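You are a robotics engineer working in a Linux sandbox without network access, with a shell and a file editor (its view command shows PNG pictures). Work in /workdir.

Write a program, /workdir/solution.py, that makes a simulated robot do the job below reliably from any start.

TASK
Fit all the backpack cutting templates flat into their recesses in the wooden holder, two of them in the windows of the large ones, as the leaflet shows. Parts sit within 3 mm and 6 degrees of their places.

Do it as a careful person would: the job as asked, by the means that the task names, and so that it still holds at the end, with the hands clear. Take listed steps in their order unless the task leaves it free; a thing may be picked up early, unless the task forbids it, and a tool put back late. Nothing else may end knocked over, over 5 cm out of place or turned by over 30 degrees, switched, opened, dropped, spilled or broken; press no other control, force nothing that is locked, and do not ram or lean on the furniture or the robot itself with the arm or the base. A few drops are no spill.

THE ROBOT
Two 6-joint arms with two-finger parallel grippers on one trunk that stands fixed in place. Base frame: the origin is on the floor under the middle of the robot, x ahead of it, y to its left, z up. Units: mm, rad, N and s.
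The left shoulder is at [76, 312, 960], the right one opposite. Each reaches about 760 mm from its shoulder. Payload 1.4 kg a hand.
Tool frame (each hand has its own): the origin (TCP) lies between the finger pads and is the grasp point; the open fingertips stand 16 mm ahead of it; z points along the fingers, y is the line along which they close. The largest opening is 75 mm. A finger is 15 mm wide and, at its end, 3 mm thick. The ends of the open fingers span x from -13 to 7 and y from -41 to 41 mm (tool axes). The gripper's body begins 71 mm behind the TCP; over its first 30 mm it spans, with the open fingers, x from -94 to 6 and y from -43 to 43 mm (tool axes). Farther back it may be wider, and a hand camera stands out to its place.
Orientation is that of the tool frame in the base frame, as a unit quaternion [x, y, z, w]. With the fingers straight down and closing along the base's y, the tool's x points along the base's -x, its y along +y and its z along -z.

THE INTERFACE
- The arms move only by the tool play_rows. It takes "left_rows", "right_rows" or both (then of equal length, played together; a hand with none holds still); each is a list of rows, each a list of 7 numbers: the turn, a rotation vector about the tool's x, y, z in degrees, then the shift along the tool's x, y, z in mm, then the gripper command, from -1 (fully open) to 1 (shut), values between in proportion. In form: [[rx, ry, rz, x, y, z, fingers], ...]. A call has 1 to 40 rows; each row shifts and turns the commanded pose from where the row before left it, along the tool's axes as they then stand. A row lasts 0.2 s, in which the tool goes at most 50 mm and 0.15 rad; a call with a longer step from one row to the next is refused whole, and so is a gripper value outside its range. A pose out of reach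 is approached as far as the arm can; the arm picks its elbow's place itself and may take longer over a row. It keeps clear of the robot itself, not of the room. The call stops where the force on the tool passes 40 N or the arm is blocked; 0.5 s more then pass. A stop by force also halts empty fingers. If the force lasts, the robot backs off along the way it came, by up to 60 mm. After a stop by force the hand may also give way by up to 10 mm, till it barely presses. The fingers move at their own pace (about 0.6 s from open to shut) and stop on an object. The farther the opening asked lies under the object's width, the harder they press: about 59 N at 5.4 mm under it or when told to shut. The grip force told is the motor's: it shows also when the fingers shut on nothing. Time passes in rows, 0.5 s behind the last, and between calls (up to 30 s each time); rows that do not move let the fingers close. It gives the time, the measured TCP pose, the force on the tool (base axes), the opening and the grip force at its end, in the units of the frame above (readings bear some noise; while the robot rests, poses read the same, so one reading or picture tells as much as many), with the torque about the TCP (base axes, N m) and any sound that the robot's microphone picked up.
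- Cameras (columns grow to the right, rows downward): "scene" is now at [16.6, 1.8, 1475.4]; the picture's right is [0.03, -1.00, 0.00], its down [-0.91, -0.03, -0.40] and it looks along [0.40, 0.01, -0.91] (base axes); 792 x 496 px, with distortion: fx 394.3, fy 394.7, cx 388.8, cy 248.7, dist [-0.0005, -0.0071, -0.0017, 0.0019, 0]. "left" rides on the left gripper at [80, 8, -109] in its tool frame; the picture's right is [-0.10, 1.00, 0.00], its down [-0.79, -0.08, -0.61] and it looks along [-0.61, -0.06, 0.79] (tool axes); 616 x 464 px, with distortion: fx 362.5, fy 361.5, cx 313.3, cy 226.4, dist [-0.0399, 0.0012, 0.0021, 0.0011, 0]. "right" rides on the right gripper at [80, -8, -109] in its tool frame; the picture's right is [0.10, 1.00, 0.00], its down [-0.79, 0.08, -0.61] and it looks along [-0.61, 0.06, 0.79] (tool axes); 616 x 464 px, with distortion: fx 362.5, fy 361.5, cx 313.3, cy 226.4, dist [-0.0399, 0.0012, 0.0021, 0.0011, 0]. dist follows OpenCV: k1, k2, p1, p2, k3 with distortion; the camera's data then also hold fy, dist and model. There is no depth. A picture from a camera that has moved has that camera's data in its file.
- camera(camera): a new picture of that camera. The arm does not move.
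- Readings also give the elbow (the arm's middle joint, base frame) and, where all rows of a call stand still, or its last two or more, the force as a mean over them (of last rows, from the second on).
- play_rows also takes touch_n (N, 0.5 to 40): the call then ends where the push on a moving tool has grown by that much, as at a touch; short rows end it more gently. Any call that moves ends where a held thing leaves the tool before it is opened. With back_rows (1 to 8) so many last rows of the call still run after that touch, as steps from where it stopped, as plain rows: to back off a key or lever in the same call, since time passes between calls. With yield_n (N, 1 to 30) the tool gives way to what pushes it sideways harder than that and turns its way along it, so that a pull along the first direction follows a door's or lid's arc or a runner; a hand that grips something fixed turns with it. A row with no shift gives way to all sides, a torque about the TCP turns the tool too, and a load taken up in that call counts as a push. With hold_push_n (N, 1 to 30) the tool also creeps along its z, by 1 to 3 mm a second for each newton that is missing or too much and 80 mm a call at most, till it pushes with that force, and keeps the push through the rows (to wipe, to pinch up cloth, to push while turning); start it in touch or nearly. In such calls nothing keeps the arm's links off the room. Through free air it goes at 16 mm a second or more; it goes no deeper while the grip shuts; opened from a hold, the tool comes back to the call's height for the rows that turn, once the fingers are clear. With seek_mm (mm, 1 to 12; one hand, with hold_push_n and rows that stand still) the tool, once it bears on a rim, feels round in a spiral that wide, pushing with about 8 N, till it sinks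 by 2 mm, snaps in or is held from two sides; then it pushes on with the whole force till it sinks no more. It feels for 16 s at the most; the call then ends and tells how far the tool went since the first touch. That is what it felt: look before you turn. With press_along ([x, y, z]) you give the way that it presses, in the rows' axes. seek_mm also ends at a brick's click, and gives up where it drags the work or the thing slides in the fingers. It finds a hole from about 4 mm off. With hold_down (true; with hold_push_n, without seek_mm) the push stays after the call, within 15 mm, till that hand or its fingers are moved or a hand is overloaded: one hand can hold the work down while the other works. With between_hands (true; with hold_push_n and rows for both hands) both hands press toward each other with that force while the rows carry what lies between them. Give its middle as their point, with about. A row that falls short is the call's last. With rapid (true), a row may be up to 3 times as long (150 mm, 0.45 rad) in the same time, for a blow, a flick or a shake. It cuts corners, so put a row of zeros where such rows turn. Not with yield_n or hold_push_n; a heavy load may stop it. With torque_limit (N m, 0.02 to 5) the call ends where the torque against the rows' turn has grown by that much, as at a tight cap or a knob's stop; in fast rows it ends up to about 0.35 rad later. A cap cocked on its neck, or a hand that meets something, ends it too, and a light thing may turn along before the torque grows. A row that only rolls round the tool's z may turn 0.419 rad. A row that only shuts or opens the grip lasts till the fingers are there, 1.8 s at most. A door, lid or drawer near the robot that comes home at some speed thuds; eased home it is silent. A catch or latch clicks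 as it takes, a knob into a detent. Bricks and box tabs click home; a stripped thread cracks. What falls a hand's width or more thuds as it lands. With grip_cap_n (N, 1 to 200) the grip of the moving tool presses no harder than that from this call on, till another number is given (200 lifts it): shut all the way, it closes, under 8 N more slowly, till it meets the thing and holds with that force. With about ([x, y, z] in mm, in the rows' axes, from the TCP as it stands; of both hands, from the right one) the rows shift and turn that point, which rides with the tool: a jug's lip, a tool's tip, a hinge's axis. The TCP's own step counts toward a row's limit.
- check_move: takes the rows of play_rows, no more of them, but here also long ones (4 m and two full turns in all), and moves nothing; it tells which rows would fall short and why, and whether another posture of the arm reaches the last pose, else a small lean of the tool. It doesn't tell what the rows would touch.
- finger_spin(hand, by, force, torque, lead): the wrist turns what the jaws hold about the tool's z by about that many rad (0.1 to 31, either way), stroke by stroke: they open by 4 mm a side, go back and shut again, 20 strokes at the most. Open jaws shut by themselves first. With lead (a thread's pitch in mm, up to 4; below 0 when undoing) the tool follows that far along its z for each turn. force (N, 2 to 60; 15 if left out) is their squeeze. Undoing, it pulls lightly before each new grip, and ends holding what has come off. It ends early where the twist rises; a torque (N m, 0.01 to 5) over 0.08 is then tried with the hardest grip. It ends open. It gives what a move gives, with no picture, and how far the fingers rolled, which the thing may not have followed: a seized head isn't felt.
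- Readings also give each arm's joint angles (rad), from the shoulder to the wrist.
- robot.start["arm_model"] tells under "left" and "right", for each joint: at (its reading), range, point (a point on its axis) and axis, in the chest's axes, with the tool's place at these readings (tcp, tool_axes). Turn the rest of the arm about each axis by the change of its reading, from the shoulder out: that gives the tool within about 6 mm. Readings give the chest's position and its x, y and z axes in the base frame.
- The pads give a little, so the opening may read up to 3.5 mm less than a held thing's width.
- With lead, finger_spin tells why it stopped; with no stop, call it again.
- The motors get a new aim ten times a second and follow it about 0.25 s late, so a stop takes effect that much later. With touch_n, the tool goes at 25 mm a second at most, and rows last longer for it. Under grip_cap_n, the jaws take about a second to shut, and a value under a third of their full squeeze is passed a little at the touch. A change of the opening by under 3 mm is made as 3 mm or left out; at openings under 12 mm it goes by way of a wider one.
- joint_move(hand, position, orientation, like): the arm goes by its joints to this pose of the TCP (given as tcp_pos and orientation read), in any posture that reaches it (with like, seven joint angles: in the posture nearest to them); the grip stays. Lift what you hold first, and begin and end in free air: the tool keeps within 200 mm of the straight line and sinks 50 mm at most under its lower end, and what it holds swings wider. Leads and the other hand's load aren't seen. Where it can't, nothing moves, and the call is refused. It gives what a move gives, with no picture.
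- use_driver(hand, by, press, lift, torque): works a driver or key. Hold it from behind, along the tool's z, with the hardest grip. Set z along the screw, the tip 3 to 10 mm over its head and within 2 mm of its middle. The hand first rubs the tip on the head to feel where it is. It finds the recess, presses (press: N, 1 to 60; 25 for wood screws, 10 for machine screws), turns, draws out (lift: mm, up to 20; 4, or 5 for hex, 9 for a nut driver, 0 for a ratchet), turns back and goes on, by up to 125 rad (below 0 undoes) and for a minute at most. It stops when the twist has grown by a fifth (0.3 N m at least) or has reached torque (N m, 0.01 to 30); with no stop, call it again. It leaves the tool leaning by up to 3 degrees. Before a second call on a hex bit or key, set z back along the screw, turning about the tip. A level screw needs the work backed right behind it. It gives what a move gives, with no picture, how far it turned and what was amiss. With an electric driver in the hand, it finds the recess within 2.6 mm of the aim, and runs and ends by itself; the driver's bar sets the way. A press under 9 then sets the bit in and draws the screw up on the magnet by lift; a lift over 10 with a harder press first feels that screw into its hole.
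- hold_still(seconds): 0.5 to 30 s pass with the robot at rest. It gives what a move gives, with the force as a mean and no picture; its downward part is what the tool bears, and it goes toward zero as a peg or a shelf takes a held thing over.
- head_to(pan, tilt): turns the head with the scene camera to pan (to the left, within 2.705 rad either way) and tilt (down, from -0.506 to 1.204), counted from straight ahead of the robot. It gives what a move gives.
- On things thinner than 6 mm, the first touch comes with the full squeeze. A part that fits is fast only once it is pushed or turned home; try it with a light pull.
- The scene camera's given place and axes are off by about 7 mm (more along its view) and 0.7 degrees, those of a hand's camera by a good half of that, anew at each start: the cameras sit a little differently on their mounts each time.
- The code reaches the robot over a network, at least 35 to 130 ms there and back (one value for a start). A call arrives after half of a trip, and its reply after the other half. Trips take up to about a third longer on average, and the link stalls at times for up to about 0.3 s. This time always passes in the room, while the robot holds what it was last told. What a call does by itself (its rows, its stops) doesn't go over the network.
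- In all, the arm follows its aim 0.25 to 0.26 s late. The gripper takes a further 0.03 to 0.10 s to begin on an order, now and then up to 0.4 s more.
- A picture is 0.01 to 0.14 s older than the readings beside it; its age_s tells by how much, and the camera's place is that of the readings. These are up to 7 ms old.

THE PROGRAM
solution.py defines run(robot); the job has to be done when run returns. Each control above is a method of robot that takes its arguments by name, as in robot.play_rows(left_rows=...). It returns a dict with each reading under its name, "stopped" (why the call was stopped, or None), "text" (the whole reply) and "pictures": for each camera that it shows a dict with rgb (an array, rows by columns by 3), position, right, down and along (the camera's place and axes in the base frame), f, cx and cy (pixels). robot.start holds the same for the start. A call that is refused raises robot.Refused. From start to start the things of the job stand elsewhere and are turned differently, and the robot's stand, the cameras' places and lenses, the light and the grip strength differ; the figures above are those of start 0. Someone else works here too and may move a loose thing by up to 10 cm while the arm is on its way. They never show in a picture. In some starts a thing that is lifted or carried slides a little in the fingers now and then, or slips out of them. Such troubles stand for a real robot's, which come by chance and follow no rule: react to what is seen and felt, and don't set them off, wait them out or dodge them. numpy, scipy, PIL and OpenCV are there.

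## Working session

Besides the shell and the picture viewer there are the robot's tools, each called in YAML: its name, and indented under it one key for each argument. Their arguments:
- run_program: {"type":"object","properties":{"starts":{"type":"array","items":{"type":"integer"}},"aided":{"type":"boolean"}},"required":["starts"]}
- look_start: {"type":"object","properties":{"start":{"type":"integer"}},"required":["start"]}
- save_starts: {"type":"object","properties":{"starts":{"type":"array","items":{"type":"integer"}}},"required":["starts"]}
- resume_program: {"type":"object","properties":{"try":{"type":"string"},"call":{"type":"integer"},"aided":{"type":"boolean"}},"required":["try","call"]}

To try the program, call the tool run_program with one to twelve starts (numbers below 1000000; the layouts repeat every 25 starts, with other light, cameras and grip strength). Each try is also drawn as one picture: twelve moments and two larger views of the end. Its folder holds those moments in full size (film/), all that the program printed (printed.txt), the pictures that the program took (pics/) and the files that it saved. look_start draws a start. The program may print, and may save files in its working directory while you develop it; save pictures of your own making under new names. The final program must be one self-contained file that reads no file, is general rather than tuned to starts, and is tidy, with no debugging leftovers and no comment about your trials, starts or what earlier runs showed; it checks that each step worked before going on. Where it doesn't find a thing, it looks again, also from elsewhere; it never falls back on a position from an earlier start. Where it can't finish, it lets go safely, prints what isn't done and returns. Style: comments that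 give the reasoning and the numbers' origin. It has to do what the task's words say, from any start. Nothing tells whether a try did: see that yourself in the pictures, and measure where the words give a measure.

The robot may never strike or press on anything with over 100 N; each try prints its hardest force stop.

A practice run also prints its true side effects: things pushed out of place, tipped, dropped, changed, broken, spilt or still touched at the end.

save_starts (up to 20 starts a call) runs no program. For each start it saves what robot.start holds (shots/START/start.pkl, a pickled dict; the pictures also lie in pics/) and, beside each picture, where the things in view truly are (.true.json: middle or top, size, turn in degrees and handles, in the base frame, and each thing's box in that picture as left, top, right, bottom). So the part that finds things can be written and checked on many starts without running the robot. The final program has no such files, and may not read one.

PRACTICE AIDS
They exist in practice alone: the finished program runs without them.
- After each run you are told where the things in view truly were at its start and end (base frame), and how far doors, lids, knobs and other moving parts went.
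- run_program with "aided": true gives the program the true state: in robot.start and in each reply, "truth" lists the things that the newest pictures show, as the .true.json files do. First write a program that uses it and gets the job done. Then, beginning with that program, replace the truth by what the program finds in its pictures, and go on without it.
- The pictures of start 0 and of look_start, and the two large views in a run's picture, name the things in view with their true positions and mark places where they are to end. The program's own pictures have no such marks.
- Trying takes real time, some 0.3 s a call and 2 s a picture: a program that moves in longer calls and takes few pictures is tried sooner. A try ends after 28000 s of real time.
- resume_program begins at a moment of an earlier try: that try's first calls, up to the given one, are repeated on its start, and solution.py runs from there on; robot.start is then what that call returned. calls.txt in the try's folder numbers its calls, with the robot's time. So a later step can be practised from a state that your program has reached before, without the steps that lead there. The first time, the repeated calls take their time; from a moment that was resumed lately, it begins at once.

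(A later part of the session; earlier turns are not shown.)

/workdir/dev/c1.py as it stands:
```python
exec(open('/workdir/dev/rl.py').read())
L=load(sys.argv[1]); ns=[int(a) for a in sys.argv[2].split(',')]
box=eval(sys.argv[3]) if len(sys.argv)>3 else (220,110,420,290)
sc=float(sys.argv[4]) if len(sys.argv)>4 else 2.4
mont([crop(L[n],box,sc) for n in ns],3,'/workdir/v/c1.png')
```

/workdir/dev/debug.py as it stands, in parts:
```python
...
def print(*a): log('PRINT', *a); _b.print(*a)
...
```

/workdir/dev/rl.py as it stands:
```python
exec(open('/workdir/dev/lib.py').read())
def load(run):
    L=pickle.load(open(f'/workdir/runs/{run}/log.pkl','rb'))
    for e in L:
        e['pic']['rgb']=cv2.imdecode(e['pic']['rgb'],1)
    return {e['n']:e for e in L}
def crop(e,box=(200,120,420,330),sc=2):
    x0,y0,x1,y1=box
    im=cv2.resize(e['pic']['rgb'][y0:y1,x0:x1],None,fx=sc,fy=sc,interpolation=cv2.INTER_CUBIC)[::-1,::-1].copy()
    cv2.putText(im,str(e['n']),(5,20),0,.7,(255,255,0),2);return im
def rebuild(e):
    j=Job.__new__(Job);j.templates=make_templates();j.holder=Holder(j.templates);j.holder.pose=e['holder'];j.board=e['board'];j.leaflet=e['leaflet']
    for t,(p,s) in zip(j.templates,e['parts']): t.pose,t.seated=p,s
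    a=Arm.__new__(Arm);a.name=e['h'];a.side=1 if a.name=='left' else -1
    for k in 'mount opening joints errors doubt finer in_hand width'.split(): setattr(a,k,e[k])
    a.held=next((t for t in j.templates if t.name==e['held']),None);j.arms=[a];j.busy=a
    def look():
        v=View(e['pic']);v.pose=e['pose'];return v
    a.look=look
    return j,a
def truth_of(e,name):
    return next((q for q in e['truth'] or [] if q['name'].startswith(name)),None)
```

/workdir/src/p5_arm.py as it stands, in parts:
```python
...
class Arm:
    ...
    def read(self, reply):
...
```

```bash
cd /workdir && cat runs/017_start29/out.txt | cut -c1-220 | head -330
```

```text
[4 3s p1] overview 0.8802143960441388 [531.92 -67.9  787.33   0.54   1.   -89.14]
[4 3s p1] board 0.7113815644306859 [ -0.19 -15.88 -17.8    0.     0.    -0.1 ] leaflet 0.6098877529604064 [ 32.76 137.61  -0.     0.     0.     0.04]
[6 18s p2]   mount 0.9286116296131326 [-0.44  4.62 -2.82  0.07  0.    0.07]
[6 18s p2]   wide holder 0.20445720205821954 0.8514501883635134
[6 18s p2]   holder 0.85 [26.3  -5.26 -6.05 -1.76 -1.9  -0.85]
[8 22s p3]   mount 0.8799517987510734 [-0.55  4.65 -2.83  0.09  0.04  0.06]
[8 22s p3]   holder 0.78 [-0.75  0.27 -1.11  0.04  0.08  0.08]
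[10 28s p4]   mount 0.8434479003332007 [-0.55  4.73 -3.09  0.11  0.08  0.14]
[10 28s p4]   holder 0.9 [ 1.11  0.66  1.58  0.27 -0.07  0.07]
[12 32s p5]   mount 0.9199306470190377 [-0.5   4.61 -2.77  0.1   0.02  0.07]
[12 32s p5]   holder 0.74 [ 1.45  2.92 -0.69 -0.1  -0.17 -0.03]
[14 35s p6]   mount 0.8987785124967107 [-0.49  4.59 -2.71  0.07  0.02  0.09]
[14 35s p6]   holder 0.83 [-1.82  0.61 -0.79 -0.05  0.03  0.23]
[14 35s p6] calibrated left [-0.28 -0.16  0.85 -0.63  1.95 -0.58] [-7.78 10.09  1.97]
[17 46s p7]   mount 0.8341888244190074 [ 0.04  0.93 -3.22  0.02  0.15  0.13]
[17 46s p7]   holder 0.62 [12.3  13.52  6.64  2.98  2.41 -2.93]
[19 51s p8]   mount 0.7879087212510811 [ 0.22  1.21 -3.51  0.02  0.07  0.03]
[19 51s p8]   holder 0.77 [ 0.82  1.56 -2.61  0.21 -0.46 -0.38]
[21 57s p9]   mount 0.7810865321609939 [ 0.08  1.24 -3.62  0.08  0.14  0.21]
[21 57s p9]   holder 0.77 [ 2.22  2.61 -0.09  0.73 -0.32 -0.28]
[23 62s p10]   mount 0.8518952323414012 [-0.04  1.24 -3.39  0.13  0.2   0.21]
[23 62s p10]   holder 0.68 [-2.59 -0.04  0.08  0.37  0.16 -0.15]
[25 65s p11]   mount 0.806147933158062 [ 0.6   1.65 -3.56  0.17 -0.05 -0.  ]
[25 65s p11]   holder 0.82 [ 2.02 -0.08 -2.05 -0.   -0.32 -0.34]
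[25 65s p11] calibrated right [ 0.64  1.03  0.36  3.5   0.54 -2.19] [18.1  15.53 -0.8 ]
[28 72s p12] overview 0.8809098938102945 [531.88 -67.88 787.38   0.53   0.99 -89.15]
[30 84s p13]   scan front pocket 0.63 0 [ 434. -290.  769.]
[30 84s p13]   scan handle 0.44 106 [ 365. -157.  762.]
[30 84s p13]   scan side pocket 0.7 36 [ 396. -179.  761.]
[30 84s p13]   scan bag floor 0.25 106 [363. -71. 766.]
[32 103s p14]   scan front panel 0.52 0 [ 593. -304.  765.]
[32 103s p14]   scan handle 0.21 63 [ 451. -468.  772.]
[32 103s p14]   scan bag floor 0.22 0 [ 351. -298.  751.]
[34 126s p15]   scan front panel 0.85 0 [ 592. -302.  766.]
[34 126s p15]   scan lash patch 0.21 93 [ 655. -311.  772.]
[34 126s p15]   scan left gusset 0.92 0 [ 577. -386.  767.]
[34 126s p15]   scan bag floor 0.36 0 [ 576. -387.  767.]
[36 141s p16]   scan lash patch 0.21 93 [ 662. -308.  772.]
[36 141s p16]   scan handle 0.22 130 [ 623. -358.  790.]
[36 141s p16]   scan bag floor 0.4 0 [ 593. -386.  760.]
[38 157s p17]   scan lash patch 0.27 133 [ 614. -394.  792.]
[38 157s p17]   scan right strap 0.21 152 [ 550. -458.  787.]
[38 157s p17]   scan bag floor 0.26 6 [ 584. -388.  771.]
[40 171s p18]   scan right strap 0.6 22 [ 562. -467.  766.]
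[40 171s p18]   scan handle 0.26 82 [ 524. -470.  763.]
[40 171s p18]   scan bag floor 0.35 0 [ 588. -388.  770.]
[42 186s p19]   scan lash patch 0.45 113 [ 435. -487.  767.]
[42 186s p19]   scan right strap 0.3 23 [ 553. -465.  770.]
[42 186s p19]   scan handle 0.22 78 [ 321. -588.  757.]
[45 208s p20]   scan handle 0.21 71 [399.  30. 782.]
[47 220s p21]   scan back panel 0.76 2 [578. 167. 770.]
[47 220s p21]   scan lash patch 0.28 96 [465. 211. 790.]
[47 220s p21]   scan handle 0.9 0 [450. 177. 767.]
[47 220s p21]   scan bag floor 0.87 0 [447. 250. 768.]
[49 228s p22]   scan right gusset 0.31 23 [628. 266. 767.]
[51 236s p23]   scan lash patch 0.21 104 [651.  96. 772.]
[51 236s p23]   scan right gusset 0.31 17 [633. 264. 765.]
[53 243s p24]   scan right gusset 0.36 23 [629. 266. 767.]
[53 243s p24]   scan left strap 0.43 0 [533. 403. 750.]
[55 252s p25]   scan left strap 0.91 0 [529. 403. 753.]
[60 269s p27]   study lash patch 0.45 (array([ 436.9 , -485.52,  767.15]), 113)
[62 275s p28]   study lash patch 0.27 (array([ 430.33, -493.75,  775.09]), 117)
[62 275s p28]   agree 0.43 0.26 113 117
[64 283s p29]   study lash patch 0.48 (array([ 439.11, -482.22,  769.21]), 121)
[64 283s p29]   agree 0.48 0.45 122 114
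[67 298s p30]   study right gusset 0.23 (array([626.58, 264.5 , 770.28]), 26)
[69 302s p31]   study right gusset 0.62 (array([630.31, 264.43, 767.6 ]), 23)
[69 302s p31]   agree 0.62 0.55 23 23
[72 314s p32]   study right strap 0.67 (array([ 562.91, -465.19,  766.36]), 22)
[74 319s p33]   study right strap 0.79 (array([ 559.91, -464.95,  766.96]), 21)
[74 319s p33]   agree 0.8 0.67 21 22
[76 326s p34]   study side pocket 0.47 (array([ 396.96, -178.87,  759.51]), 37)
[78 331s p35]   study side pocket 0.4 (array([ 398.54, -178.49,  758.84]), 38)
[78 331s p35]   agree 0.47 0.4 37 38
[78 331s p35] pick front panel right 2.1 pitch -7 12.0 0
[80 340s p36]   again 0.82 [-1.46  3.84  3.13  0.08  0.02 -0.25] 0 False
[83 346s p36]   grip [ 1.07 -0.27  0.28  0.07  0.1   0.11] 11.2
[85 348s p37]   held [0.65, 0.65] [-2.04  0.45 -0.45 -0.19 -0.29  0.01] 11.2
[87 352s p38]   held [0.61, 0.61] [-0.09 -0.04  0.12 -0.19  0.13 -0.01] 11.2
[87 352s p38]   holder 0.73 [-4.2   1.66 -0.57  0.13  0.07 -0.01]
[87 352s p38]   over [ 5.13 -2.62 31.82 -0.51 -0.27  0.17]
[89 356s p39]   held [0.74, 0.74] [-0.27 -0.09  0.52 -0.39  0.68  0.06] 11.2
[89 356s p39]   holder 0.67 [-5.15  0.57 -1.58  0.24  0.08  0.07]
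[89 356s p39]   down [ 0.73 -0.29  0.06 -0.48  0.36 -0.27] out -0.4 0.9
[93 361s p40]   holder 0.8 [-2.4   2.92  0.89  0.25  0.24 -0.19]
[93 361s p40]   inspect front panel 0.8 0.8 marks 0.94 [ 0.61 -0.35  0.05 -0.39  0.1  -0.13] [ 0.66 -0.36 -0.1  -0.54  0.06 -0.17] -0.29
[93 361s p40] pick back panel left 6.1 pitch 30 12.0 2
[96 375s p41]   again 0.55 [-2.01 -2.41  0.89  0.81  0.41 -0.41] 0.1 [-1.76 32.4   1.3   1.52  0.84 -0.32]
[101 385s p41]   grip [-2.27 -0.52  1.68  0.04 -0.37 -0.  ] 11.5
[103 387s p42]   held [0.65, 0.66] [-0.1  -0.45  0.19  0.45  0.37 -0.47] 11.5
[103 387s p42] set down [-44.   -47.    17.85   0.     0.   150.  ] 0
[105 392s p43]   held [0.65, 0.65] [ 0.05  0.17  0.1   0.16 -0.01 -0.14] 11.5
[110 401s p43] pick back panel right 1.5 pitch -7 12.0 0
[113 414s p44]   again 0.66 [ 4.91  5.2  -1.01 -0.13  0.1   0.39] 0.58 [ 4.91  5.2  -1.01 -0.19  0.17  0.38]
[117 423s p44]   grip [ 0.98  0.82 -0.83 -0.25  0.01 -0.09] 11.3
[119 426s p45]   held [0.65, 0.65] [-0.3  -0.63  0.09 -0.38  0.45 -0.21] 11.3
[121 434s p46]   held [0.61, 0.61] [-0.02 -0.1  -0.05  0.46 -0.11  0.03] 11.2
[121 434s p46]   holder 0.78 [-2.25  1.56  1.6   0.96 -0.28  0.08]
[121 434s p46]   over [ 4.87 -5.22 22.95 -1.38  0.01 -0.24]
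[123 438s p47]   held [0.78, 0.78] [-0.01  0.    0.32  0.11 -0.26 -0.05] 11.2
[123 438s p47]   holder 0.78 [-2.01  0.32 -0.66  0.87 -0.26  0.07]
[123 438s p47]   down [ 0.72 -0.35  0.41  0.32 -0.53  0.09] out -0.0 1.1
[127 443s p48]   holder 0.83 [-1.69  1.17  1.    0.99 -0.36  0.09]
[127 443s p48]   inspect back panel 0.76 0.78 marks 0.8 [ 0.6  -0.39  0.23  0.19  0.01  0.05] [ 0.61 -0.4   0.26  0.31  0.03  0.06] -0.13
[127 443s p48] pick lash patch right 10.5 pitch 90 12.0 118
[129 454s p49]   again 0.38 [ 1.64 -1.49  1.95 -1.6  -3.29 -0.33] 0.24 [  -8.04    6.82    3.67 -129.33  107.09  -62.26]
[132 464s p49]   grip [ 0.09  1.7   0.62  0.02  0.04 -0.08] 11.3
[134 466s p50]   held [0.24, 0.84] [-0.14  0.45 -3.84  1.95  1.3  -2.49] 11.2
[134 466s p50] set down [352. -95.   0.   0.   0. 150.] 35
[136 474s p51]   held [0.72, 0.72] [ 0.8  -0.72  0.96 -0.45 -0.82  0.05] 11.2
[141 482s p51] pick lash patch right 3.0 pitch 23 12.0 0
[143 485s p52]   again 0.55 [-1.61 -0.29 -2.44  0.08 -0.1  -2.89] 0.56 [-1.52 -0.42 -2.61  0.09 -0.13 -3.02]
[148 496s p52]   grip [-2.29  1.62  0.32 -0.08 -0.23  0.13] 11.3
[150 498s p53]   held [0.57, 0.64] [ 0.37 -0.34  0.16 -0.16 -0.11 -0.07] 11.3
[152 504s p54]   held [0.59, 0.61] [-0.4   0.57  0.11  0.52  0.48  0.14] 11.3
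[152 504s p54]   holder 0.76 [-5.01  1.81 -0.38  0.3  -0.17 -0.06]
[152 504s p54]   host 0.58 [ 0.3  -0.05  0.06  0.01  0.02 -0.04]
[152 504s p54]   over [-7.89  2.72 34.6   0.95  0.24  0.55]
[154 508s p55]   held [0.55, 0.55] [ 0.16 -0.28 -0.09 -0.11 -0.03 -0.15] 11.3
[154 508s p55]   holder 0.72 [-3.75  0.43 -1.28  0.21 -0.08 -0.09]
[154 508s p55]   host 0.62 [ 0.4  -0.13  0.1   0.01  0.03 -0.08]
[154 508s p55]   down [-0.39  1.7   0.22  0.18  0.6   0.08] out 0.2 0.4
[158 513s p56]   holder 0.77 [-2.61 -1.37 -0.78  0.39 -0.36 -0.18]
[158 513s p56]   host 0.63 [ 0.41 -0.09  0.05  0.01  0.02 -0.02]
[158 513s p56]   inspect lash patch 0.68 0.69 marks 0.62 [-0.08  1.05 -0.36  0.08 -0.14 -0.17] [-0.29  1.42 -0.06  0.45 -0.27 -0.28] -0.05
[158 513s p56] pick front pocket right 0.9 pitch 0 12.0 0
[160 518s p57]   again 0.69 [-0.44  1.19 -1.72 -0.13  0.11 -0.25] 0.68 [-0.45  1.18 -1.73 -0.16  0.3  -0.23]
[164 525s p57]   grip [-1.02  1.36 -0.86 -0.21 -0.05  0.13] 11.5
[166 528s p58]   held [0.53, 0.52] [-0.41 -0.11 -1.25 -0.08 -0.58  0.38] 11.5
[168 531s p59]   held [0.62, 0.62] [-1.12  0.06  1.63  0.19  0.9  -0.01] 11.5
[168 531s p59]   holder 0.8 [-2.87 -0.36 -1.13  0.17  0.06 -0.08]
[168 531s p59]   host 0.77 [ 0.61 -0.32  0.06 -0.   -0.01 -0.04]
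[168 531s p59]   over [ 2.73 -0.73 36.9   0.23  0.64  0.22]
[170 535s p60]   held [0.65, 0.66] [ 0.31 -0.16  0.17  0.1  -0.79 -0.77] 11.5
[170 535s p60]   holder 0.79 [-3.19 -1.48 -2.13 -0.16 -0.17  0.04]
[170 535s p60]   host 0.7 [ 0.58 -0.31  0.09 -0.01 -0.01  0.05]
[170 535s p60]   down [ 1.32 -0.23  5.37  0.49 -0.68 -0.87] out 4.7 5.8
[172 539s p61]   held [0.65, 0.65] [ 0.25  0.07 -0.6  -0.06  0.14  0.09] 11.5
[172 539s p61]   holder 0.79 [-3.67 -0.67 -2.58 -0.08 -0.04  0.1 ]
[172 539s p61]   host 0.76 [ 0.36 -0.55  0.17 -0.02 -0.03  0.23]
[172 539s p61]   down [-0.   -0.47  0.93  0.34 -0.06  0.18] out -0.1 1.1
[176 544s p62]   holder 0.82 [-4.23 -0.05 -0.29  0.31 -0.01  0.13]
[176 544s p62]   host 0.83 [ 0.37 -0.57  0.13  0.   -0.03  0.2 ]
[176 544s p62]   inspect front pocket 0.65 0.67 marks 0.61 [ 0.14 -0.37  0.34  0.18 -0.06  0.14] [-0.26 -0.5   1.12  0.85  0.29  0.43] -0.29
[176 544s p62] pick left gusset right 6.3 pitch 0 12.0 0
[178 553s p63]   again 0.82 [-1.84 -2.59  3.15  0.05  0.39  0.02] 0 False
[183 562s p63]   grip [ 0.84 -3.26 -0.34  0.05  0.06  0.16] 11.2
[185 564s p64]   held [0.71, 0.74] [ 0.47  0.17 -1.38 -0.29  0.27 -0.39] 11.2
[185 564s p64] set down [316. -95.   0.   0.   0. -15.] 0
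[187 573s p65]   held [0.76, 0.76] [ 0.35 -0.02 -0.57 -0.16 -0.27 -0.24] 11.2
[192 582s p65] pick left gusset right 3.1 pitch 30 12.0 0
[194 587s p66]   again 0.75 [ 1.44 -0.79 -2.8  -0.12  0.26  0.36] 0 False
[199 596s p66]   grip [-2.11 -0.04  0.49  0.03 -0.16 -0.07] 11.3
[201 598s p67]   held [0.55, 0.66] [-3.98  4.04 -1.54  0.46  0.39  0.32] 11.3
[203 604s p68]   held [0.6, 0.63] [ 0.39 -0.36  0.26 -0.16 -0.01  0.31] 11.3
[203 604s p68]   holder 0.65 [-3.28 -1.42  0.06  0.47 -0.05 -0.16]
[203 604s p68]   over [ 5.79 -3.73 29.37 -1.   -0.22  0.8 ]
[205 608s p69]   held [0.64, 0.65] [ 0.46 -0.47  0.44 -0.03 -0.14 -0.05] 11.3
[205 608s p69]   holder 0.62 [-3.95 -1.47 -1.6   0.51  0.03 -0.14]
[205 608s p69]   down [ 4.05 -3.07  4.28 -0.14 -0.53 -0.25] out 3.2 4.5
[207 612s p70]   held [0.66, 0.69] [ 0.38  0.27  0.65  0.49  0.15 -0.36] 11.3
[207 612s p70]   holder 0.62 [-4.08 -1.6  -1.67  0.46 -0.05 -0.09]
[207 612s p70]   down [ 0.58  0.12  0.5   0.53 -0.07 -0.29] out 0.2 1.0
[211 617s p71]   holder 0.74 [-2.64 -1.29  0.13  0.52 -0.05 -0.13]
[211 617s p71]   inspect left gusset 0.66 0.68 marks 0.76 [0.17 0.05 0.17 0.2  0.12 0.01] [ 1.13 -1.32  1.51 -0.29  0.46  0.34] -0.23
[211 617s p71] pick right gusset left 5.6 pitch 60 12.0 23
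[214 631s p72]   again 0.27 [-0.11  0.41  0.72 -0.59  0.28 -0.63] 0.23 [ 3.77 -5.43 -0.43 -1.01 -0.79 -1.65]
[217 639s p72]   grip [-0.46 -1.06  1.49  0.13 -0.16  0.05] 0.0
[220 643s p72] PRINT right gusset: the fingers missed it
[220 643s p72] pick right gusset left 5.7 pitch 60 12.0 23
[222 646s p73]   again 0.11 [-0.24 -5.06  4.75 -2.08 -3.49  0.08] 0.33 [ 13.91 -15.69   2.62  -3.92  -5.21 -11.29]
[222 646s p73] PRINT right gusset: it lies otherwise than thought
[224 650s p74]   study right gusset 0.71 (array([649.54, 265.67, 762.54]), 17)
[226 654s p75]   study right gusset 0.74 (array([649.05, 263.83, 763.52]), 17)
[226 654s p75]   agree 0.74 0.71 17 17
[226 654s p75] pick right gusset left 5.8 pitch 53 12.0 17
[228 661s p76]   again 0.29 [ 0.05  0.32  0.97 -0.1   0.46 -0.01] 0.0 False
[233 670s p76]   grip [ 1.8  -1.48  3.47  0.2   0.4   0.08] 11.1
[235 672s p77]   held [0.71, 0.81] [ 2.11 -3.47 -0.16 -0.2  -0.73 -4.43] 11.1
[235 672s p77] set down [ 76.   -59.    17.85   0.     0.   105.  ] 0
[237 679s p78]   held [0.63, 0.74] [ 1.89 -3.19 -0.94 -0.63  0.66 -0.44] 11.1
[242 688s p78] pick right gusset right 0.9 pitch 0 12.0 0
[245 700s p79]   again 0.8 [-2.78  7.85 -1.43 -0.1  -0.2   0.95] 0 False
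[250 710s p79]   grip [-2.99  1.1  -1.14  0.03 -0.28 -0.06] 11.3
[252 712s p80]   held [0.67, 0.68] [-0.76 -0.1   0.16  0.12 -0.66  0.59] 11.3
[254 717s p81]   held [0.73, 0.71] [ 0.24  0.05 -0.84  0.02  0.6   0.21] 11.3
[254 717s p81]   holder 0.74 [-1.94  1.22 -1.12  0.19  0.06 -0.2 ]
[254 717s p81]   over [ 1.64 -2.73 33.57 -0.17  0.09  0.79]
[256 721s p82]   held [0.68, 0.67] [ 0.26 -0.14 -0.2   0.05 -0.45  0.31] 11.3
[256 721s p82]   holder 0.71 [-3.33  0.23 -2.39 -0.02  0.11 -0.01]
[256 721s p82]   down [ 2.3  -2.32  4.33  0.04 -0.6   0.11] out 5.1 4.5
[258 725s p83]   held [0.69, 0.7] [-0.18  0.45  0.52  0.15  0.34 -0.74] 11.3
[258 725s p83]   holder 0.7 [-3.73 -0.47 -2.27  0.01  0.1   0.15]
[258 725s p83]   down [-0.28 -0.15  1.02 -0.05  0.13 -0.85] out -0.1 1.1
[262 730s p84]   holder 0.76 [-3.14  0.98 -0.05  0.28  0.07  0.04]
[262 730s p84]   inspect right gusset 0.71 0.73 marks 0.85 [-0.08 -0.39  0.54  0.1  -0.06 -0.54] [-0.08 -0.37  0.84  0.14 -0.73 -0.5 ] -0.19
[262 730s p84] pick left strap left 2.7 pitch 23 12.0 0
[265 741s p85]   again 0.91 [ 0.48 -2.3  -0.01  0.25  0.1  -0.15] 0 False
[268 746s p85]   grip [ 0.01 -0.28  1.61  0.06 -0.02  0.14] 11.2
[270 749s p86]   held [0.81, 0.82] [ 0.46  0.5   0.75 -0.43  0.62 -0.2 ] 11.2
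[272 755s p87]   held [0.68, 0.68] [ 0.04 -0.13 -0.12 -0.79  0.27 -0.53] 11.2
[272 755s p87]   holder 0.8 [ 1.11 -0.7   1.25 -0.04  0.04 -0.2 ]
[272 755s p87]   over [-5.   -0.58 32.15 -0.82  0.5   0.17]
[274 759s p88]   held [0.61, 0.61] [-0.02 -0.25  0.04 -0.31  0.07  0.25] 11.2
[274 759s p88]   holder 0.71 [ 1.44 -1.18  0.23  0.06  0.08 -0.25]
[274 759s p88]   down [-0.65 -0.59  4.75 -0.25  0.11  0.32] out 4.7 5.0
[276 763s p89]   held [0.71, 0.72] [ 0.2   0.4  -0.21  0.24 -0.2   0.76] 11.2
[276 763s p89]   holder 0.71 [ 1.42 -0.56  0.07  0.03  0.08 -0.09]
[276 763s p89]   down [-1.16 -1.15  1.53  0.13  0.11  0.7 ] out 0.3 1.6
[280 769s p90]   holder 0.79 [-1.2   0.82  0.63  0.04  0.03  0.04]
[280 769s p90]   inspect left strap 0.78 0.82 marks 0.88 [ 0.1   0.19  0.24  0.28 -0.25  0.96] [ 0.58  0.82 -0.19  1.08 -1.48  1.45] -0.04
[280 769s p90] pick right strap right 3.4 pitch -15 12.0 21
[283 782s p91]   again 0.8 [ 2.43  2.23  3.08 -0.45  1.66  1.55] 0 False
[288 791s p91]   grip [ 2.96  0.37  0.23 -0.17  0.09 -0.14] 10.8
[290 793s p92]   held [0.07, 0.11] [-1.18 -0.02  0.44 -0.01  0.22 -1.79] 10.8
[294 800s p92] PRINT right strap: it does not sit in the fingers as planned
[296 806s p93]   study right strap 0.56 (array([ 543.83, -493.48,  748.33]), 0)
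[298 811s p94]   study right strap 0.8 (array([ 536.64, -493.11,  749.44]), 0)
[298 811s p94] pick right strap right 1.5 pitch 0 12.0 0
[300 814s p95]   again 0.14 [-1.03  0.24 -0.45  0.01 -0.09  0.09] 0.5 [0.51 0.58 1.04 1.21 0.91 0.97]
[305 824s p95]   grip [-3.01 -2.82  0.75  0.28 -0.29 -0.16] 11.5
[307 826s p96]   held [0.65, 0.72] [-0.16 -0.65  1.77 -0.69  0.85  2.23] 12.0
[308 830s p96]   STOP/SOUND play_rows stopped in row 11 (right hand): the held thing left the tool; the commanded pose is now the measured one  ['stopped in row 11 (right hand): the held thing left the tool; the commande
[308 830s p96] PRINT right strap: the right arm was stopped: stopped in row 11 (right hand): the held thing left the tool; the commanded pose is now the measured one
[311 832s p97]   study right strap 0.0 False
[313 836s p98]   study right strap 0.0 False
[315 840s p99]   scan right strap 0.82 0 [ 526. -482.  749.]
[315 840s p99] pick right strap right 1.6 pitch 8 12.0 0
[317 844s p100]   again 0.94 [-0.3  -0.27  0.33 -0.26 -0.26 -0.22] 0 False
[322 853s p100]   grip [-0.92  0.13 -1.3  -0.06 -0.1   0.02] 11.3
[324 855s p101]   held [0.85, 0.85] [ 0.12 -0.09  0.4  -0.11 -0.4  -0.7 ] 11.3
[326 863s p102]   held [0.54, 0.57] [-0.29 -0.02 -0.38  0.26  0.02 -0.12] 11.3
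[326 863s p102]   wide holder 0.3672253957828529 0.7211994120577103
[326 863s p102]   holder 0.72 [-14.62  -3.4   -1.58   0.05  -0.03  -0.64]
[326 863s p102]   over [16.21  3.64 33.61  0.06 -0.14 -0.06]
[328 868s p103]   held [0.68, 0.69] [ 0.17  0.04  0.4  -0.29  0.44  0.54] 11.3
[328 868s p103]   holder 0.62 [ 0.28  0.16 -2.86  0.07 -0.19 -0.08]
[328 868s p103]   down [-0.23 -0.12  0.41 -0.34  0.41  0.86] out -0.1 0.8
[332 873s p104]   holder 0.82 [ 2.1   1.66 -1.33  0.19 -0.15 -0.31]
[332 873s p104]   inspect right strap 0.7 0.71 marks 0.81 [-0.46 -0.46  0.32 -0.27  0.    1.07] [-1.16 -0.72 -0.74 -1.37  0.88  1.66] -0.03
[332 873s p104] pick handle right 3.4 pitch 30 12.0 0
[334 879s p105]   again -0.03 [-2.92  2.83 -0.09 -0.07  0.   -0.45] 0.68 [-1.52 19.35 -0.64 -0.6  -0.57 -1.22]
[334 879s p105] pick handle right 4.5 pitch 38 12.0 1
[336 883s p106]   again 0.57 [-0.54  0.01  0.84 -0.29 -0.06  0.02] 0.55 [-0.52  0.55  0.54 -0.1   0.31  0.7 ]
[341 898s p106]   grip [ 0.88  0.81  3.12  0.09  0.02 -0.03] 11.2
[343 900s p107]   held [0.6, 0.62] [-0.53 -0.24  0.25 -1.22  0.29  0.12] 11.2
[343 900s p107] set down [280. -95.   0.   0.   0. -45.] 0
[345 908s p108]   held [0.58, 0.62] [-0.39  0.05  0.18  1.26 -0.41 -0.33] 11.2
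[350 916s p108] pick handle right 0.7 pitch 0 12.0 0
[352 922s p109]   again 0.61 [-0.56 -3.04 -2.62  0.03 -0.06  0.02] 0.61 [-0.71 -3.16 -3.22 -0.03 -0.    0.06]
[355 934s p109]   grip [-1.04 -0.4   0.11  0.34 -0.2   0.17] 11.3
[357 936s p110]   held [0.53, 0.56] [-1.5  -0.3  -0.31  0.11 -0.35 -0.75] 11.3
[359 939s p111]   held [0.54, 0.53] [ 0.17  0.49  0.54  0.4  -0.77  0.68] 11.3
[359 939s p111]   holder 0.81 [ 1.29 -1.25 -1.3   0.39 -0.41 -0.08]
[359 939s p111]   over [ 1.2   1.59 33.31 -0.2  -0.55  0.48]
[361 943s p112]   held [0.67, 0.67] [ 0.37 -0.37  0.17 -0.05  0.08 -0.7 ] 11.3
[361 943s p112]   holder 0.71 [ 1.77 -1.09 -1.9   0.36 -0.3  -0.2 ]
[361 943s p112]   down [ 0.5  -0.21  1.87  0.16 -0.43 -0.46] out 0.1 2.1
[365 948s p113]   holder 0.83 [ 3.06 -0.39 -1.37  0.15 -0.32 -0.32]
[365 948s p113]   inspect handle 0.75 0.77 marks 0.84 [ 0.61 -0.23  0.15 -0.13 -0.07  0.21] [ 0.7  -0.35  0.92 -2.21  0.76  0.11] -0.23
[365 948s p113] pick side pocket left 1.5 pitch 0 12.0 38
[368 962s p114]   again 0.02 [ 1.34 -4.37  1.62 -2.46 -0.8   0.02] 0.09 [  -0.43  -17.15   19.59   -2.77 -137.61 -107.16]
[368 962s p114] PRINT side pocket: it is no longer there
[371 977s p115]   study side pocket 0.66 (array([ 379.29, -177.89,  750.96]), 0)
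[371 977s p115] pick side pocket right 1.3 pitch 0 12.0 0
[373 982s p116]   again 0.87 [-2.11  0.39 -0.82  0.05 -0.23 -0.52] 0 False
[376 988s p116]   grip [ 1.04  0.21  0.56 -0.5  -0.18  0.2 ] 11.3
[378 990s p117]   held [0.7, 0.7] [-0.64 -0.15 -0.18  0.01 -0.37 -0.15] 11.3
[380 994s p118]   held [0.62, 0.63] [ 0.03  0.11 -0.64 -0.28  0.77  0.5 ] 11.3
[380 994s p118]   holder 0.82 [-4.2   0.18  1.78  0.53  0.26 -0.11]
[380 994s p118]   over [ 5.6   2.17 31.45 -0.63  0.61  0.5 ]
[382 998s p119]   held [0.6, 0.62] [ 0.55  0.1  -0.57  0.15 -0.7  -1.65] 11.3
[382 998s p119]   holder 0.75 [-2.29 -1.93 -1.42  0.2   0.05 -0.09]
[382 998s p119]   down [ 0.81  0.12 -1.15 -0.16 -0.77 -1.63] out -0.3 -0.9
[386 1003s p120]   holder 0.81 [-3.   -0.47 -0.48  0.27  0.16 -0.19]
[386 1003s p120]   inspect side pocket 0.63 0.64 marks 0.64 [ 0.28  0.9   0.34  0.2   0.02 -0.19] [ 0.16  0.89  0.62  0.84  0.25 -0.01] 0.13
[386 1003s p120] pick bag floor left 2.3 pitch 23 12.0 0
[389 1015s p121]   again 0.81 [-9.92 -2.48 -0.42  0.09 -0.11 -1.38] 0 False
[394 1024s p121]   grip [-3.12 -3.11  2.55  0.3  -0.24  0.59] 11.2
[396 1026s p122]   held [0.63, 0.63] [-0.42 -0.15  0.21  0.04 -0.07 -0.72] 11.2
[398 1031s p123]   held [0.69, 0.69] [-0.32 -0.97  0.81 -0.56 -0.09  0.23] 11.2
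[398 1031s p123]   holder 0.83 [ 2.74 -0.03  1.4   0.15  0.06 -0.21]
[398 1031s p123]   over [-7.8   3.1  32.76 -0.76  0.03  0.68]
[400 1035s p124]   held [0.68, 0.7] [-0.31 -0.29  0.44 -0.01  0.36  0.03] 11.2
[400 1035s p124]   holder 0.76 [ 3.31 -0.54  0.35  0.15 -0.02 -0.27]
[400 1035s p124]   down [-6.3   4.13  6.72  0.01  0.85  0.69] out 11.1 7.3
[402 1039s p125]   held [0.7, 0.71] [-0.57 -0.91  0.56 -0.97  0.15  0.19] 11.2
[402 1039s p125]   holder 0.74 [ 3.75 -0.77  0.34  0.18 -0.06 -0.29]
[402 1039s p125]   down [-5.4   0.9   5.62 -0.8   0.66  0.24] out 6.6 6.2
[404 1043s p126]   held [0.68, 0.68] [-0.14 -0.17  0.14 -0.24  0.22  0.16] 11.2
[404 1043s p126]   holder 0.74 [ 2.96 -0.07  0.26  0.12  0.07 -0.26]
[404 1043s p126]   down [-1.13  1.23  4.66 -0.04  0.54 -0.03] out 5.7 5.0
[406 1048s p127]   held [0.69, 0.69] [ 0.72  0.82 -0.85 -0.09  0.17  0.24] 11.2
[406 1048s p127]   holder 0.75 [ 2.62  0.    0.65  0.18  0.04 -0.16]
[406 1048s p127]   down [-0.39  1.45  5.16 -0.06  0.7   0.27] out 6.8 5.6
[408 1052s p128]   held [0.67, 0.68] [ 0.53  0.74 -0.71  0.19  0.18  0.04] 11.3
[408 1052s p128]   holder 0.74 [ 3.11 -0.28  0.81  0.2  -0.04 -0.14]
[408 1052s p128]   down [-0.96  1.54  4.83  0.65  0.83 -0.1 ] out 6.9 5.6
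[410 1056s p129]   held [0.69, 0.69] [ 0.41  0.01  0.04 -0.13 -0.45 -0.27] 11.2
[410 1056s p129]   holder 0.73 [ 3.37 -0.2   0.78  0.25 -0.05 -0.18]
[410 1056s p129]   down [-0.93 -1.15  1.58 -0.11  0.16 -0.33] out -0.1 1.7
[414 1061s p130]   holder 0.84 [ 0.79  1.69  1.38  0.05  0.13 -0.  ]
[414 1061s p130]   inspect bag floor 0.81 0.82 marks 0.86 [-0.2   0.62  0.19  0.07 -0.23 -0.46] [ 0.19  1.11 -0.38  0.46 -0.76 -0.85] -0.19
[417 1075s p131]   holder 0.87 [-1.8   0.63  0.    0.41 -0.04 -0.19]
[417 1075s p131]   inspect front panel 0.79 0.8 marks 0.92 [ 0.37 -0.45  0.19  0.15 -0.4   0.14] [ 0.47 -0.23  0.13  0.55 -0.91  0.16] -0.06
[419 1078s p132]   holder 0.9 [-2.04  0.45  0.85  0.37 -0.15 -0.08]
[419 1078s p132]   inspect back panel 0.76 0.76 marks 0.87 [ 0.6  -0.29  0.15  0.01 -0.23 -0.14] [ 0.6  -0.29  0.16  0.02 -0.28 -0.14] -0.08
[421 1081s p133]   holder 0.88 [-1.54 -0.25  0.95  0.57  0.01 -0.2 ]
[421 1081s p133]   host 0.72 [ 0.7  -0.12  0.06 -0.02 -0.02 -0.1 ]
[421 1081s p133]   inspect lash patch 0.56 0.57 marks 0.42 [-0.64  0.94 -0.44 -0.06 -0.01 -0.16] [-0.56  1.11 -0.41 -0.25  0.53 -0.41] 0.3
[423 1084s p134]   holder 0.88 [ 1.76  0.18 -0.45  0.21 -0.16 -0.47]
[423 1084s p134]   host 0.75 [ 0.41 -0.41  0.02  0.01 -0.01  0.16]
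[423 1084s p134]   inspect front pocket 0.67 0.68 marks 0.6 [ 0.25 -0.4   0.03  0.13 -0.18  0.18] [ 0.48  0.01 -0.5   0.57 -1.01  0.06] -0.19
[426 1096s p135]   holder 0.81 [ 2.98 -0.54  0.99  0.14  0.14 -0.15]
[426 1096s p135]   inspect left gusset 0.86 0.87 marks 0.89 [0.59 0.93 0.04 0.25 0.13 0.18] [ 0.47  1.65 -0.74  0.65  0.37  0.08] 0.02
[429 1109s p136]   holder 0.83 [-0.48 -0.74 -1.34  0.19 -0.23 -0.2 ]
[429 1109s p136]   inspect right gusset 0.7 0.73 marks 0.88 [-0.06 -0.22  0.09  0.18 -0.12 -0.33] [-0.03 -0.01  0.07  0.82 -0.26 -0.12] -0.39
[432 1121s p137]   holder 0.73 [ 2.85 -0.77  0.73  0.09  0.29 -0.33]
[432 1121s p137]   inspect left strap 0.71 0.73 marks 0.84 [ 0.06  0.84  0.09 -0.2   0.11  0.6 ] [-0.37  1.57 -0.76  0.18  1.26  0.52] 0.01
[435 1133s p138]   holder 0.79 [-0.78 -0.48 -1.36  0.14 -0.22 -0.18]
[435 1133s p138]   inspect right strap 0.78 0.8 marks 0.83 [-0.18 -0.18  0.04  0.24 -0.19  0.93] [ 0.36  0.39 -0.76  1.2  -1.84  1.26] -0.07
[437 1136s p139]   holder 0.88 [ 0.67 -1.25 -1.42  0.08 -0.13 -0.16]
[437 1136s p139]   inspect handle 0.79 0.8 marks 0.84 [ 0.63  0.2   0.07  0.25 -0.03 -0.01] [ 1.1   1.04 -0.99  1.32 -0.57 -0.39] -0.34
[440 1147s p140]   holder 0.89 [ 3.41 -1.46  0.06  0.06  0.11 -0.24]
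[440 1147s p140]   inspect side pocket 0.7 0.69 marks 0.67 [ 0.3   1.06  0.21  0.07 -0.21 -0.07] [ 0.26  1.35 -0.13  0.3  -0.49 -0.24] 0.04
[443 1160s p141]   holder 0.91 [-0.2  -1.71 -0.22  0.3  -0.13 -0.12]
[443 1160s p141]   inspect bag floor 0.78 0.78 marks 0.9 [-0.38  0.61  0.21  0.14 -0.2  -0.39] [-0.36  0.73  0.09  0.35 -0.53 -0.56] -0.29
[444 1166s p141] PRINT All templates are in place.
[444 1166s p141] real 2129.9749484062195 cpu 292.185571278
```

```bash
cd /workdir && cat dev/k2.py; python dev/k2.py 017_start29 holder "[90,91,92,93,94,95,96,97,98,99,100,101,102,103]"; sed -n 280,330p runs/017_start29/calls.txt | cut -c1-160
```

```text
exec(open('/workdir/dev/rl.py').read())
import re
run=sys.argv[1];L=load(run)
for p in eval(sys.argv[3]):
    e=L[p];q=truth_of(e,sys.argv[2]);b=truth_of(e,'back panel');j,a=rebuild(e)
    print(p,q and (q['centre'],q['yaw'],q.get('tilt')),b and (b['centre'],b['yaw']),'tool',a.tool[:3,3].round(1),'q',(a.joints/DEG).round(1))
90 None ([558.0, -43.0, 792.0], -90.0) tool [548.1 100.1 845.2] q [ 22.9  54.   58.   44.8  82.5 -11.9]
91 None ([558.0, -43.0, 792.0], -90.0) tool [ 546.  -497.7  821.9] q [-39.8  70.5  39.8  74.5  58.7 105.8]
92 None ([558.0, -43.0, 792.0], -90.0) tool [ 553.9 -475.2  817.3] q [-36.8  69.7  41.9  73.1  59.8 107.1]
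93 None ([558.0, -43.0, 792.0], -90.0) tool [ 527.1 -466.7  904.5] q [-23.2  54.8  39.8  71.2  89.7  -0.1]
94 None ([558.0, -43.0, 792.0], -90.0) tool [ 517.8 -506.9  895.1] q [-29.5  51.7  47.4  69.8  72.1 -65.5]
95 None ([558.0, -43.0, 792.0], -90.0) tool [ 533.1 -493.9  817.3] q [-21.   61.1  48.7  65.9  90.1 -82.4]
96 None ([558.0, -43.0, 793.0], -90.0) tool [ 532.1 -493.   779.2] q [-20.7  65.2  49.6  62.6  91.  -83.1]
97 None ([554.0, -30.0, 792.0], -91.0) tool [ 513.9 -369.1  879. ] q [-11.9  55.8  45.   75.9  90.2  -0.1]
98 None ([554.0, -30.0, 792.0], -91.0) tool [ 494.9 -409.3  872.5] q [-19.6  35.8  80.4  52.8  71.8 -66.3]
99 None ([554.0, -30.0, 792.0], -91.0) tool [ 490.6 -416.9  913.6] q [-18.8  50.9  45.9  78.9  89.8  -0.3]
100 None ([554.0, -30.0, 792.0], -91.0) tool [ 523.5 -476.   816.5] q [-26.3  57.7  54.4  58.2  95.4  45.3]
101 None ([554.0, -30.0, 792.0], -91.0) tool [ 523.2 -479.9  801.8] q [-26.8  59.9  53.7  57.4  95.2  45.1]
102 None ([554.0, -30.0, 792.0], -91.0) tool [ 569.  -225.5  838.2] q [   8.    56.6   52.1   69.4   82.3 -102.1]
103 None ([554.0, -30.0, 792.0], -91.0) tool [ 565.2 -209.2  803.7] q [  10.    58.    57.3   62.7   82.2 -100.4]
280 768.7 s camera
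281 775.7 s play_rows
282 781.7 s play_rows
283 781.8 s camera
284 784.0 s play_rows
285 786.1 s play_rows
286 787.6 s play_rows
287 789.0 s play_rows
288 790.7 s play_rows
289 793.1 s play_rows
290 793.3 s camera
291 795.7 s play_rows
292 796.5 s play_rows
293 797.6 s play_rows
294 800.0 s play_rows
295 805.6 s play_rows
296 805.8 s camera
297 810.6 s play_rows
298 810.8 s camera
299 813.9 s play_rows
300 814.0 s camera
301 817.4 s play_rows
302 819.5 s play_rows
303 820.9 s play_rows
304 822.4 s play_rows
305 823.8 s play_rows
306 826.1 s play_rows
307 826.2 s camera
308 829.5 s play_rows
309 830.7 s joint_move
310 832.4 s play_rows
311 832.5 s camera
312 836.0 s play_rows
313 836.2 s camera
314 840.0 s play_rows
315 840.2 s camera
316 843.9 s play_rows
317 844.1 s camera
318 846.2 s play_rows
319 848.2 s play_rows
320 849.9 s play_rows
321 851.4 s play_rows
322 853.0 s play_rows
323 855.3 s play_rows
324 855.4 s camera
325 862.8 s play_rows
326 863.0 s camera
327 868.1 s play_rows
328 868.2 s camera
329 869.6 s play_rows
330 870.7 s play_rows
```

```bash
cd /workdir && python dev/c1.py 017_start29 91,92,93,94,95,96,97,98,99,100,101,102 "(0,0,616,464)" 0.8
```

```text
(no output)
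```

View /workdir/v/c1.png

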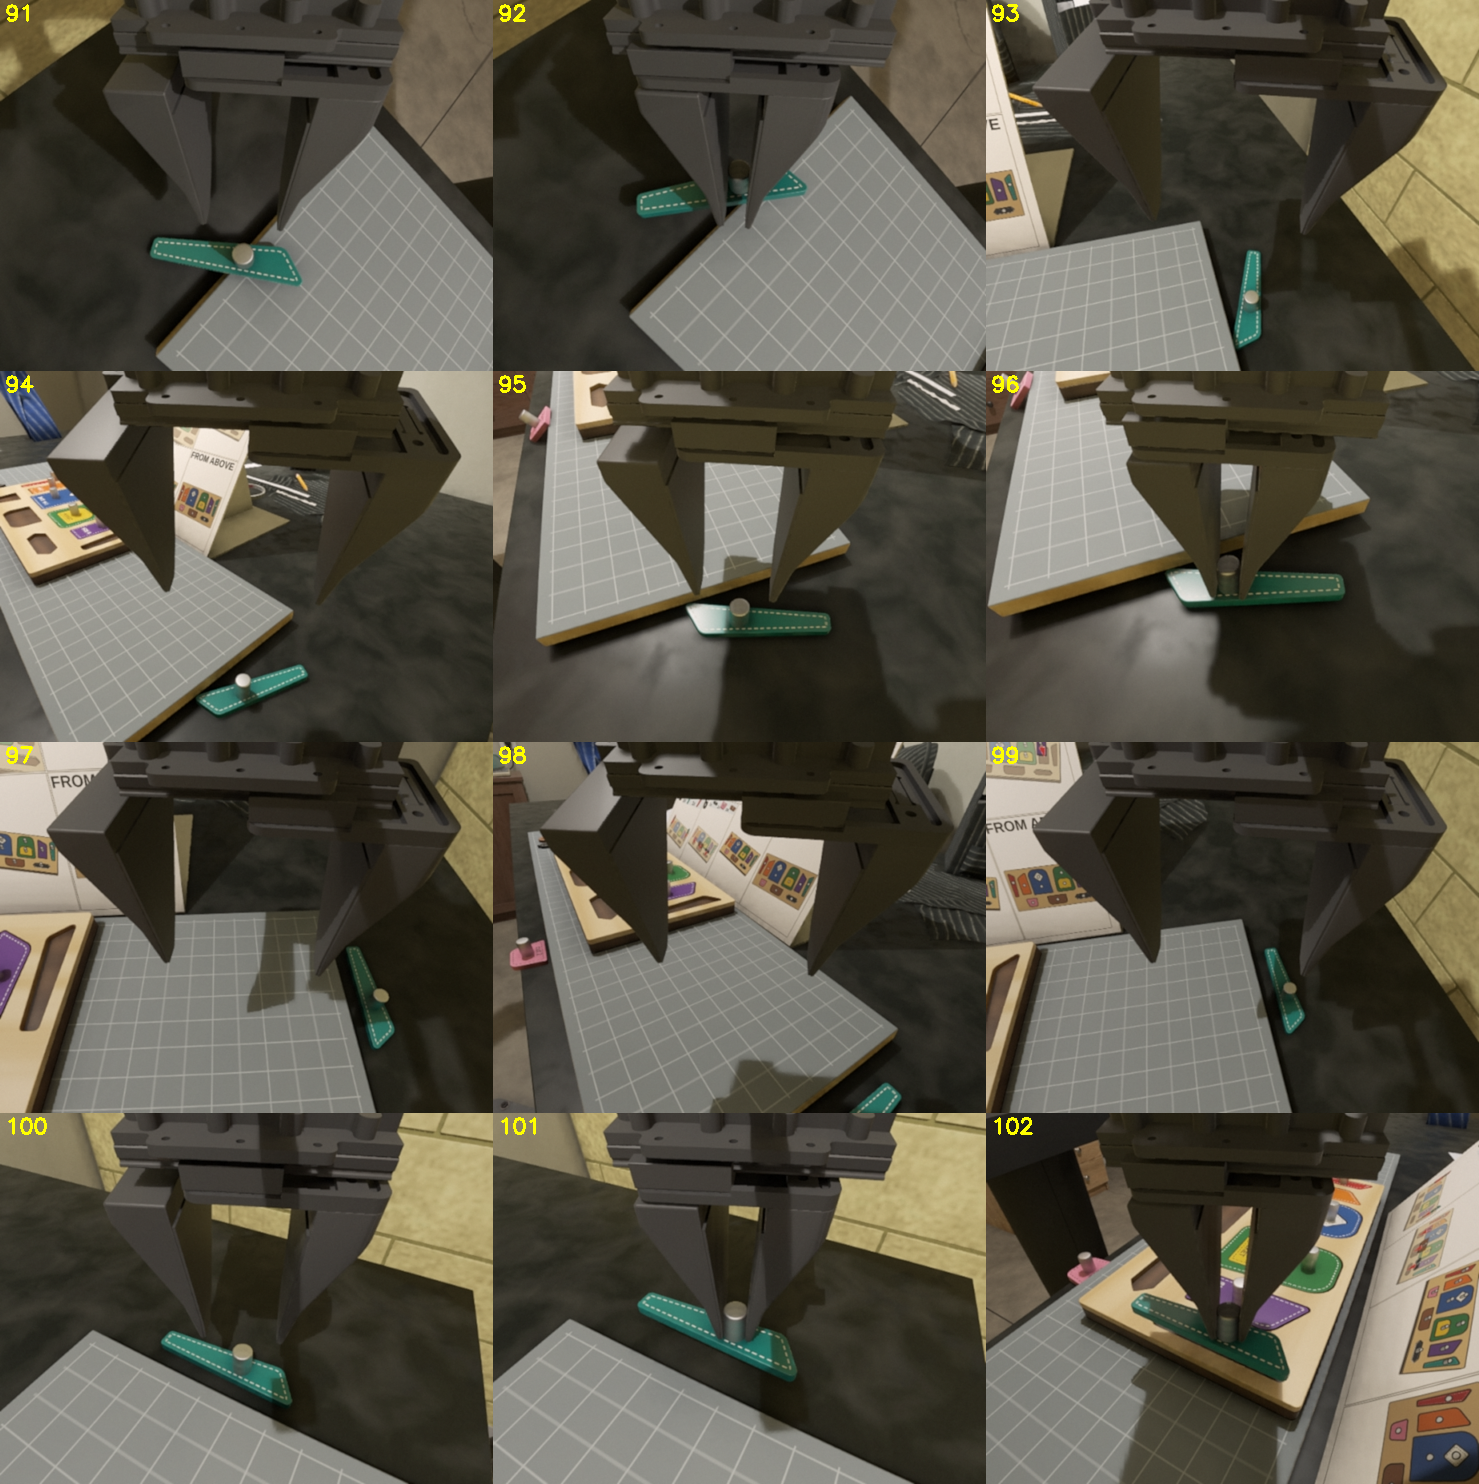

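```bash
cd /workdir && python dev/c1.py 017_start29 95,96,97 "(180,180,480,340)" 2; python dev/k2.py 017_start29 "right strap" "[91,92,93,94,95,96,97,98,99,100,101]"; grep -n "board\|cutting" all_truth.txt | head -5; python - <<'E'
exec(open('/workdir/dev/rl.py').read())
L=load('017_start29')
for p in (95,96,97):
    print(p,[ (q['name'],q['centre'],q['yaw'],q.get('size')) for q in L[p]['truth'] if 'board' in q['name'] or 'mat' in q['name'] or 'strap' in q['name']])
E
```

```text
91 ([557.0, -503.0, 776.0], 29.0, 22) ([558.0, -43.0, 792.0], -90.0) tool [ 546.  -497.7  821.9] q [-39.8  70.5  39.8  74.5  58.7 105.8]
92 ([541.0, -511.0, 796.0], 49.0, 22) ([558.0, -43.0, 792.0], -90.0) tool [ 553.9 -475.2  817.3] q [-36.8  69.7  41.9  73.1  59.8 107.1]
93 ([539.0, -520.0, 762.0], 65.0, 0) ([558.0, -43.0, 792.0], -90.0) tool [ 527.1 -466.7  904.5] q [-23.2  54.8  39.8  71.2  89.7  -0.1]
94 ([539.0, -520.0, 762.0], 65.0, 0) ([558.0, -43.0, 792.0], -90.0) tool [ 517.8 -506.9  895.1] q [-29.5  51.7  47.4  69.8  72.1 -65.5]
95 ([539.0, -520.0, 762.0], 65.0, 0) ([558.0, -43.0, 792.0], -90.0) tool [ 533.1 -493.9  817.3] q [-21.   61.1  48.7  65.9  90.1 -82.4]
96 ([536.0, -518.0, 766.0], 65.0, 3) ([558.0, -43.0, 793.0], -90.0) tool [ 532.1 -493.   779.2] q [-20.7  65.2  49.6  62.6  91.  -83.1]
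97 ([531.0, -505.0, 762.0], 88.0, 0) ([554.0, -30.0, 792.0], -91.0) tool [ 513.9 -369.1  879. ] q [-11.9  55.8  45.   75.9  90.2  -0.1]
98 ([531.0, -505.0, 762.0], 88.0, 0) ([554.0, -30.0, 792.0], -91.0) tool [ 494.9 -409.3  872.5] q [-19.6  35.8  80.4  52.8  71.8 -66.3]
99 ([531.0, -505.0, 762.0], 88.0, 0) ([554.0, -30.0, 792.0], -91.0) tool [ 490.6 -416.9  913.6] q [-18.8  50.9  45.9  78.9  89.8  -0.3]
100 ([531.0, -505.0, 762.0], 88.0, 0) ([554.0, -30.0, 792.0], -91.0) tool [ 523.5 -476.   816.5] q [-26.3  57.7  54.4  58.2  95.4  45.3]
101 ([527.0, -504.0, 790.0], 87.0, 0) ([554.0, -30.0, 792.0], -91.0) tool [ 523.2 -479.9  801.8] q [-26.8  59.9  53.7  57.4  95.2  45.1]
95 [('left strap template', [557.0, 64.0, 792.0], -89.0, [22.0, 97.0, 24.0]), ('right strap template', [539.0, -520.0, 762.0], 65.0, [22.0, 97.0, 24.0]), ('grey project board', [518.0, -90.0, 759.0], -90.0, [800.0, 220.0, 18.0])]
96 [('left strap template', [557.0, 64.0, 792.0], -89.0, [22.0, 97.0, 24.0]), ('right strap template', [536.0, -518.0, 766.0], 65.0, [22.0, 97.0, 24.0]), ('grey project board', [518.0, -90.0, 760.0], -90.0, [800.0, 220.0, 18.0])]
97 [('left strap template', [555.0, 76.0, 792.0], -91.0, [22.0, 97.0, 24.0]), ('right strap template', [531.0, -505.0, 762.0], 88.0, [22.0, 97.0, 24.0]), ('grey project board', [514.0, -77.0, 759.0], -91.0, [800.0, 220.0, 18.0])]
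```

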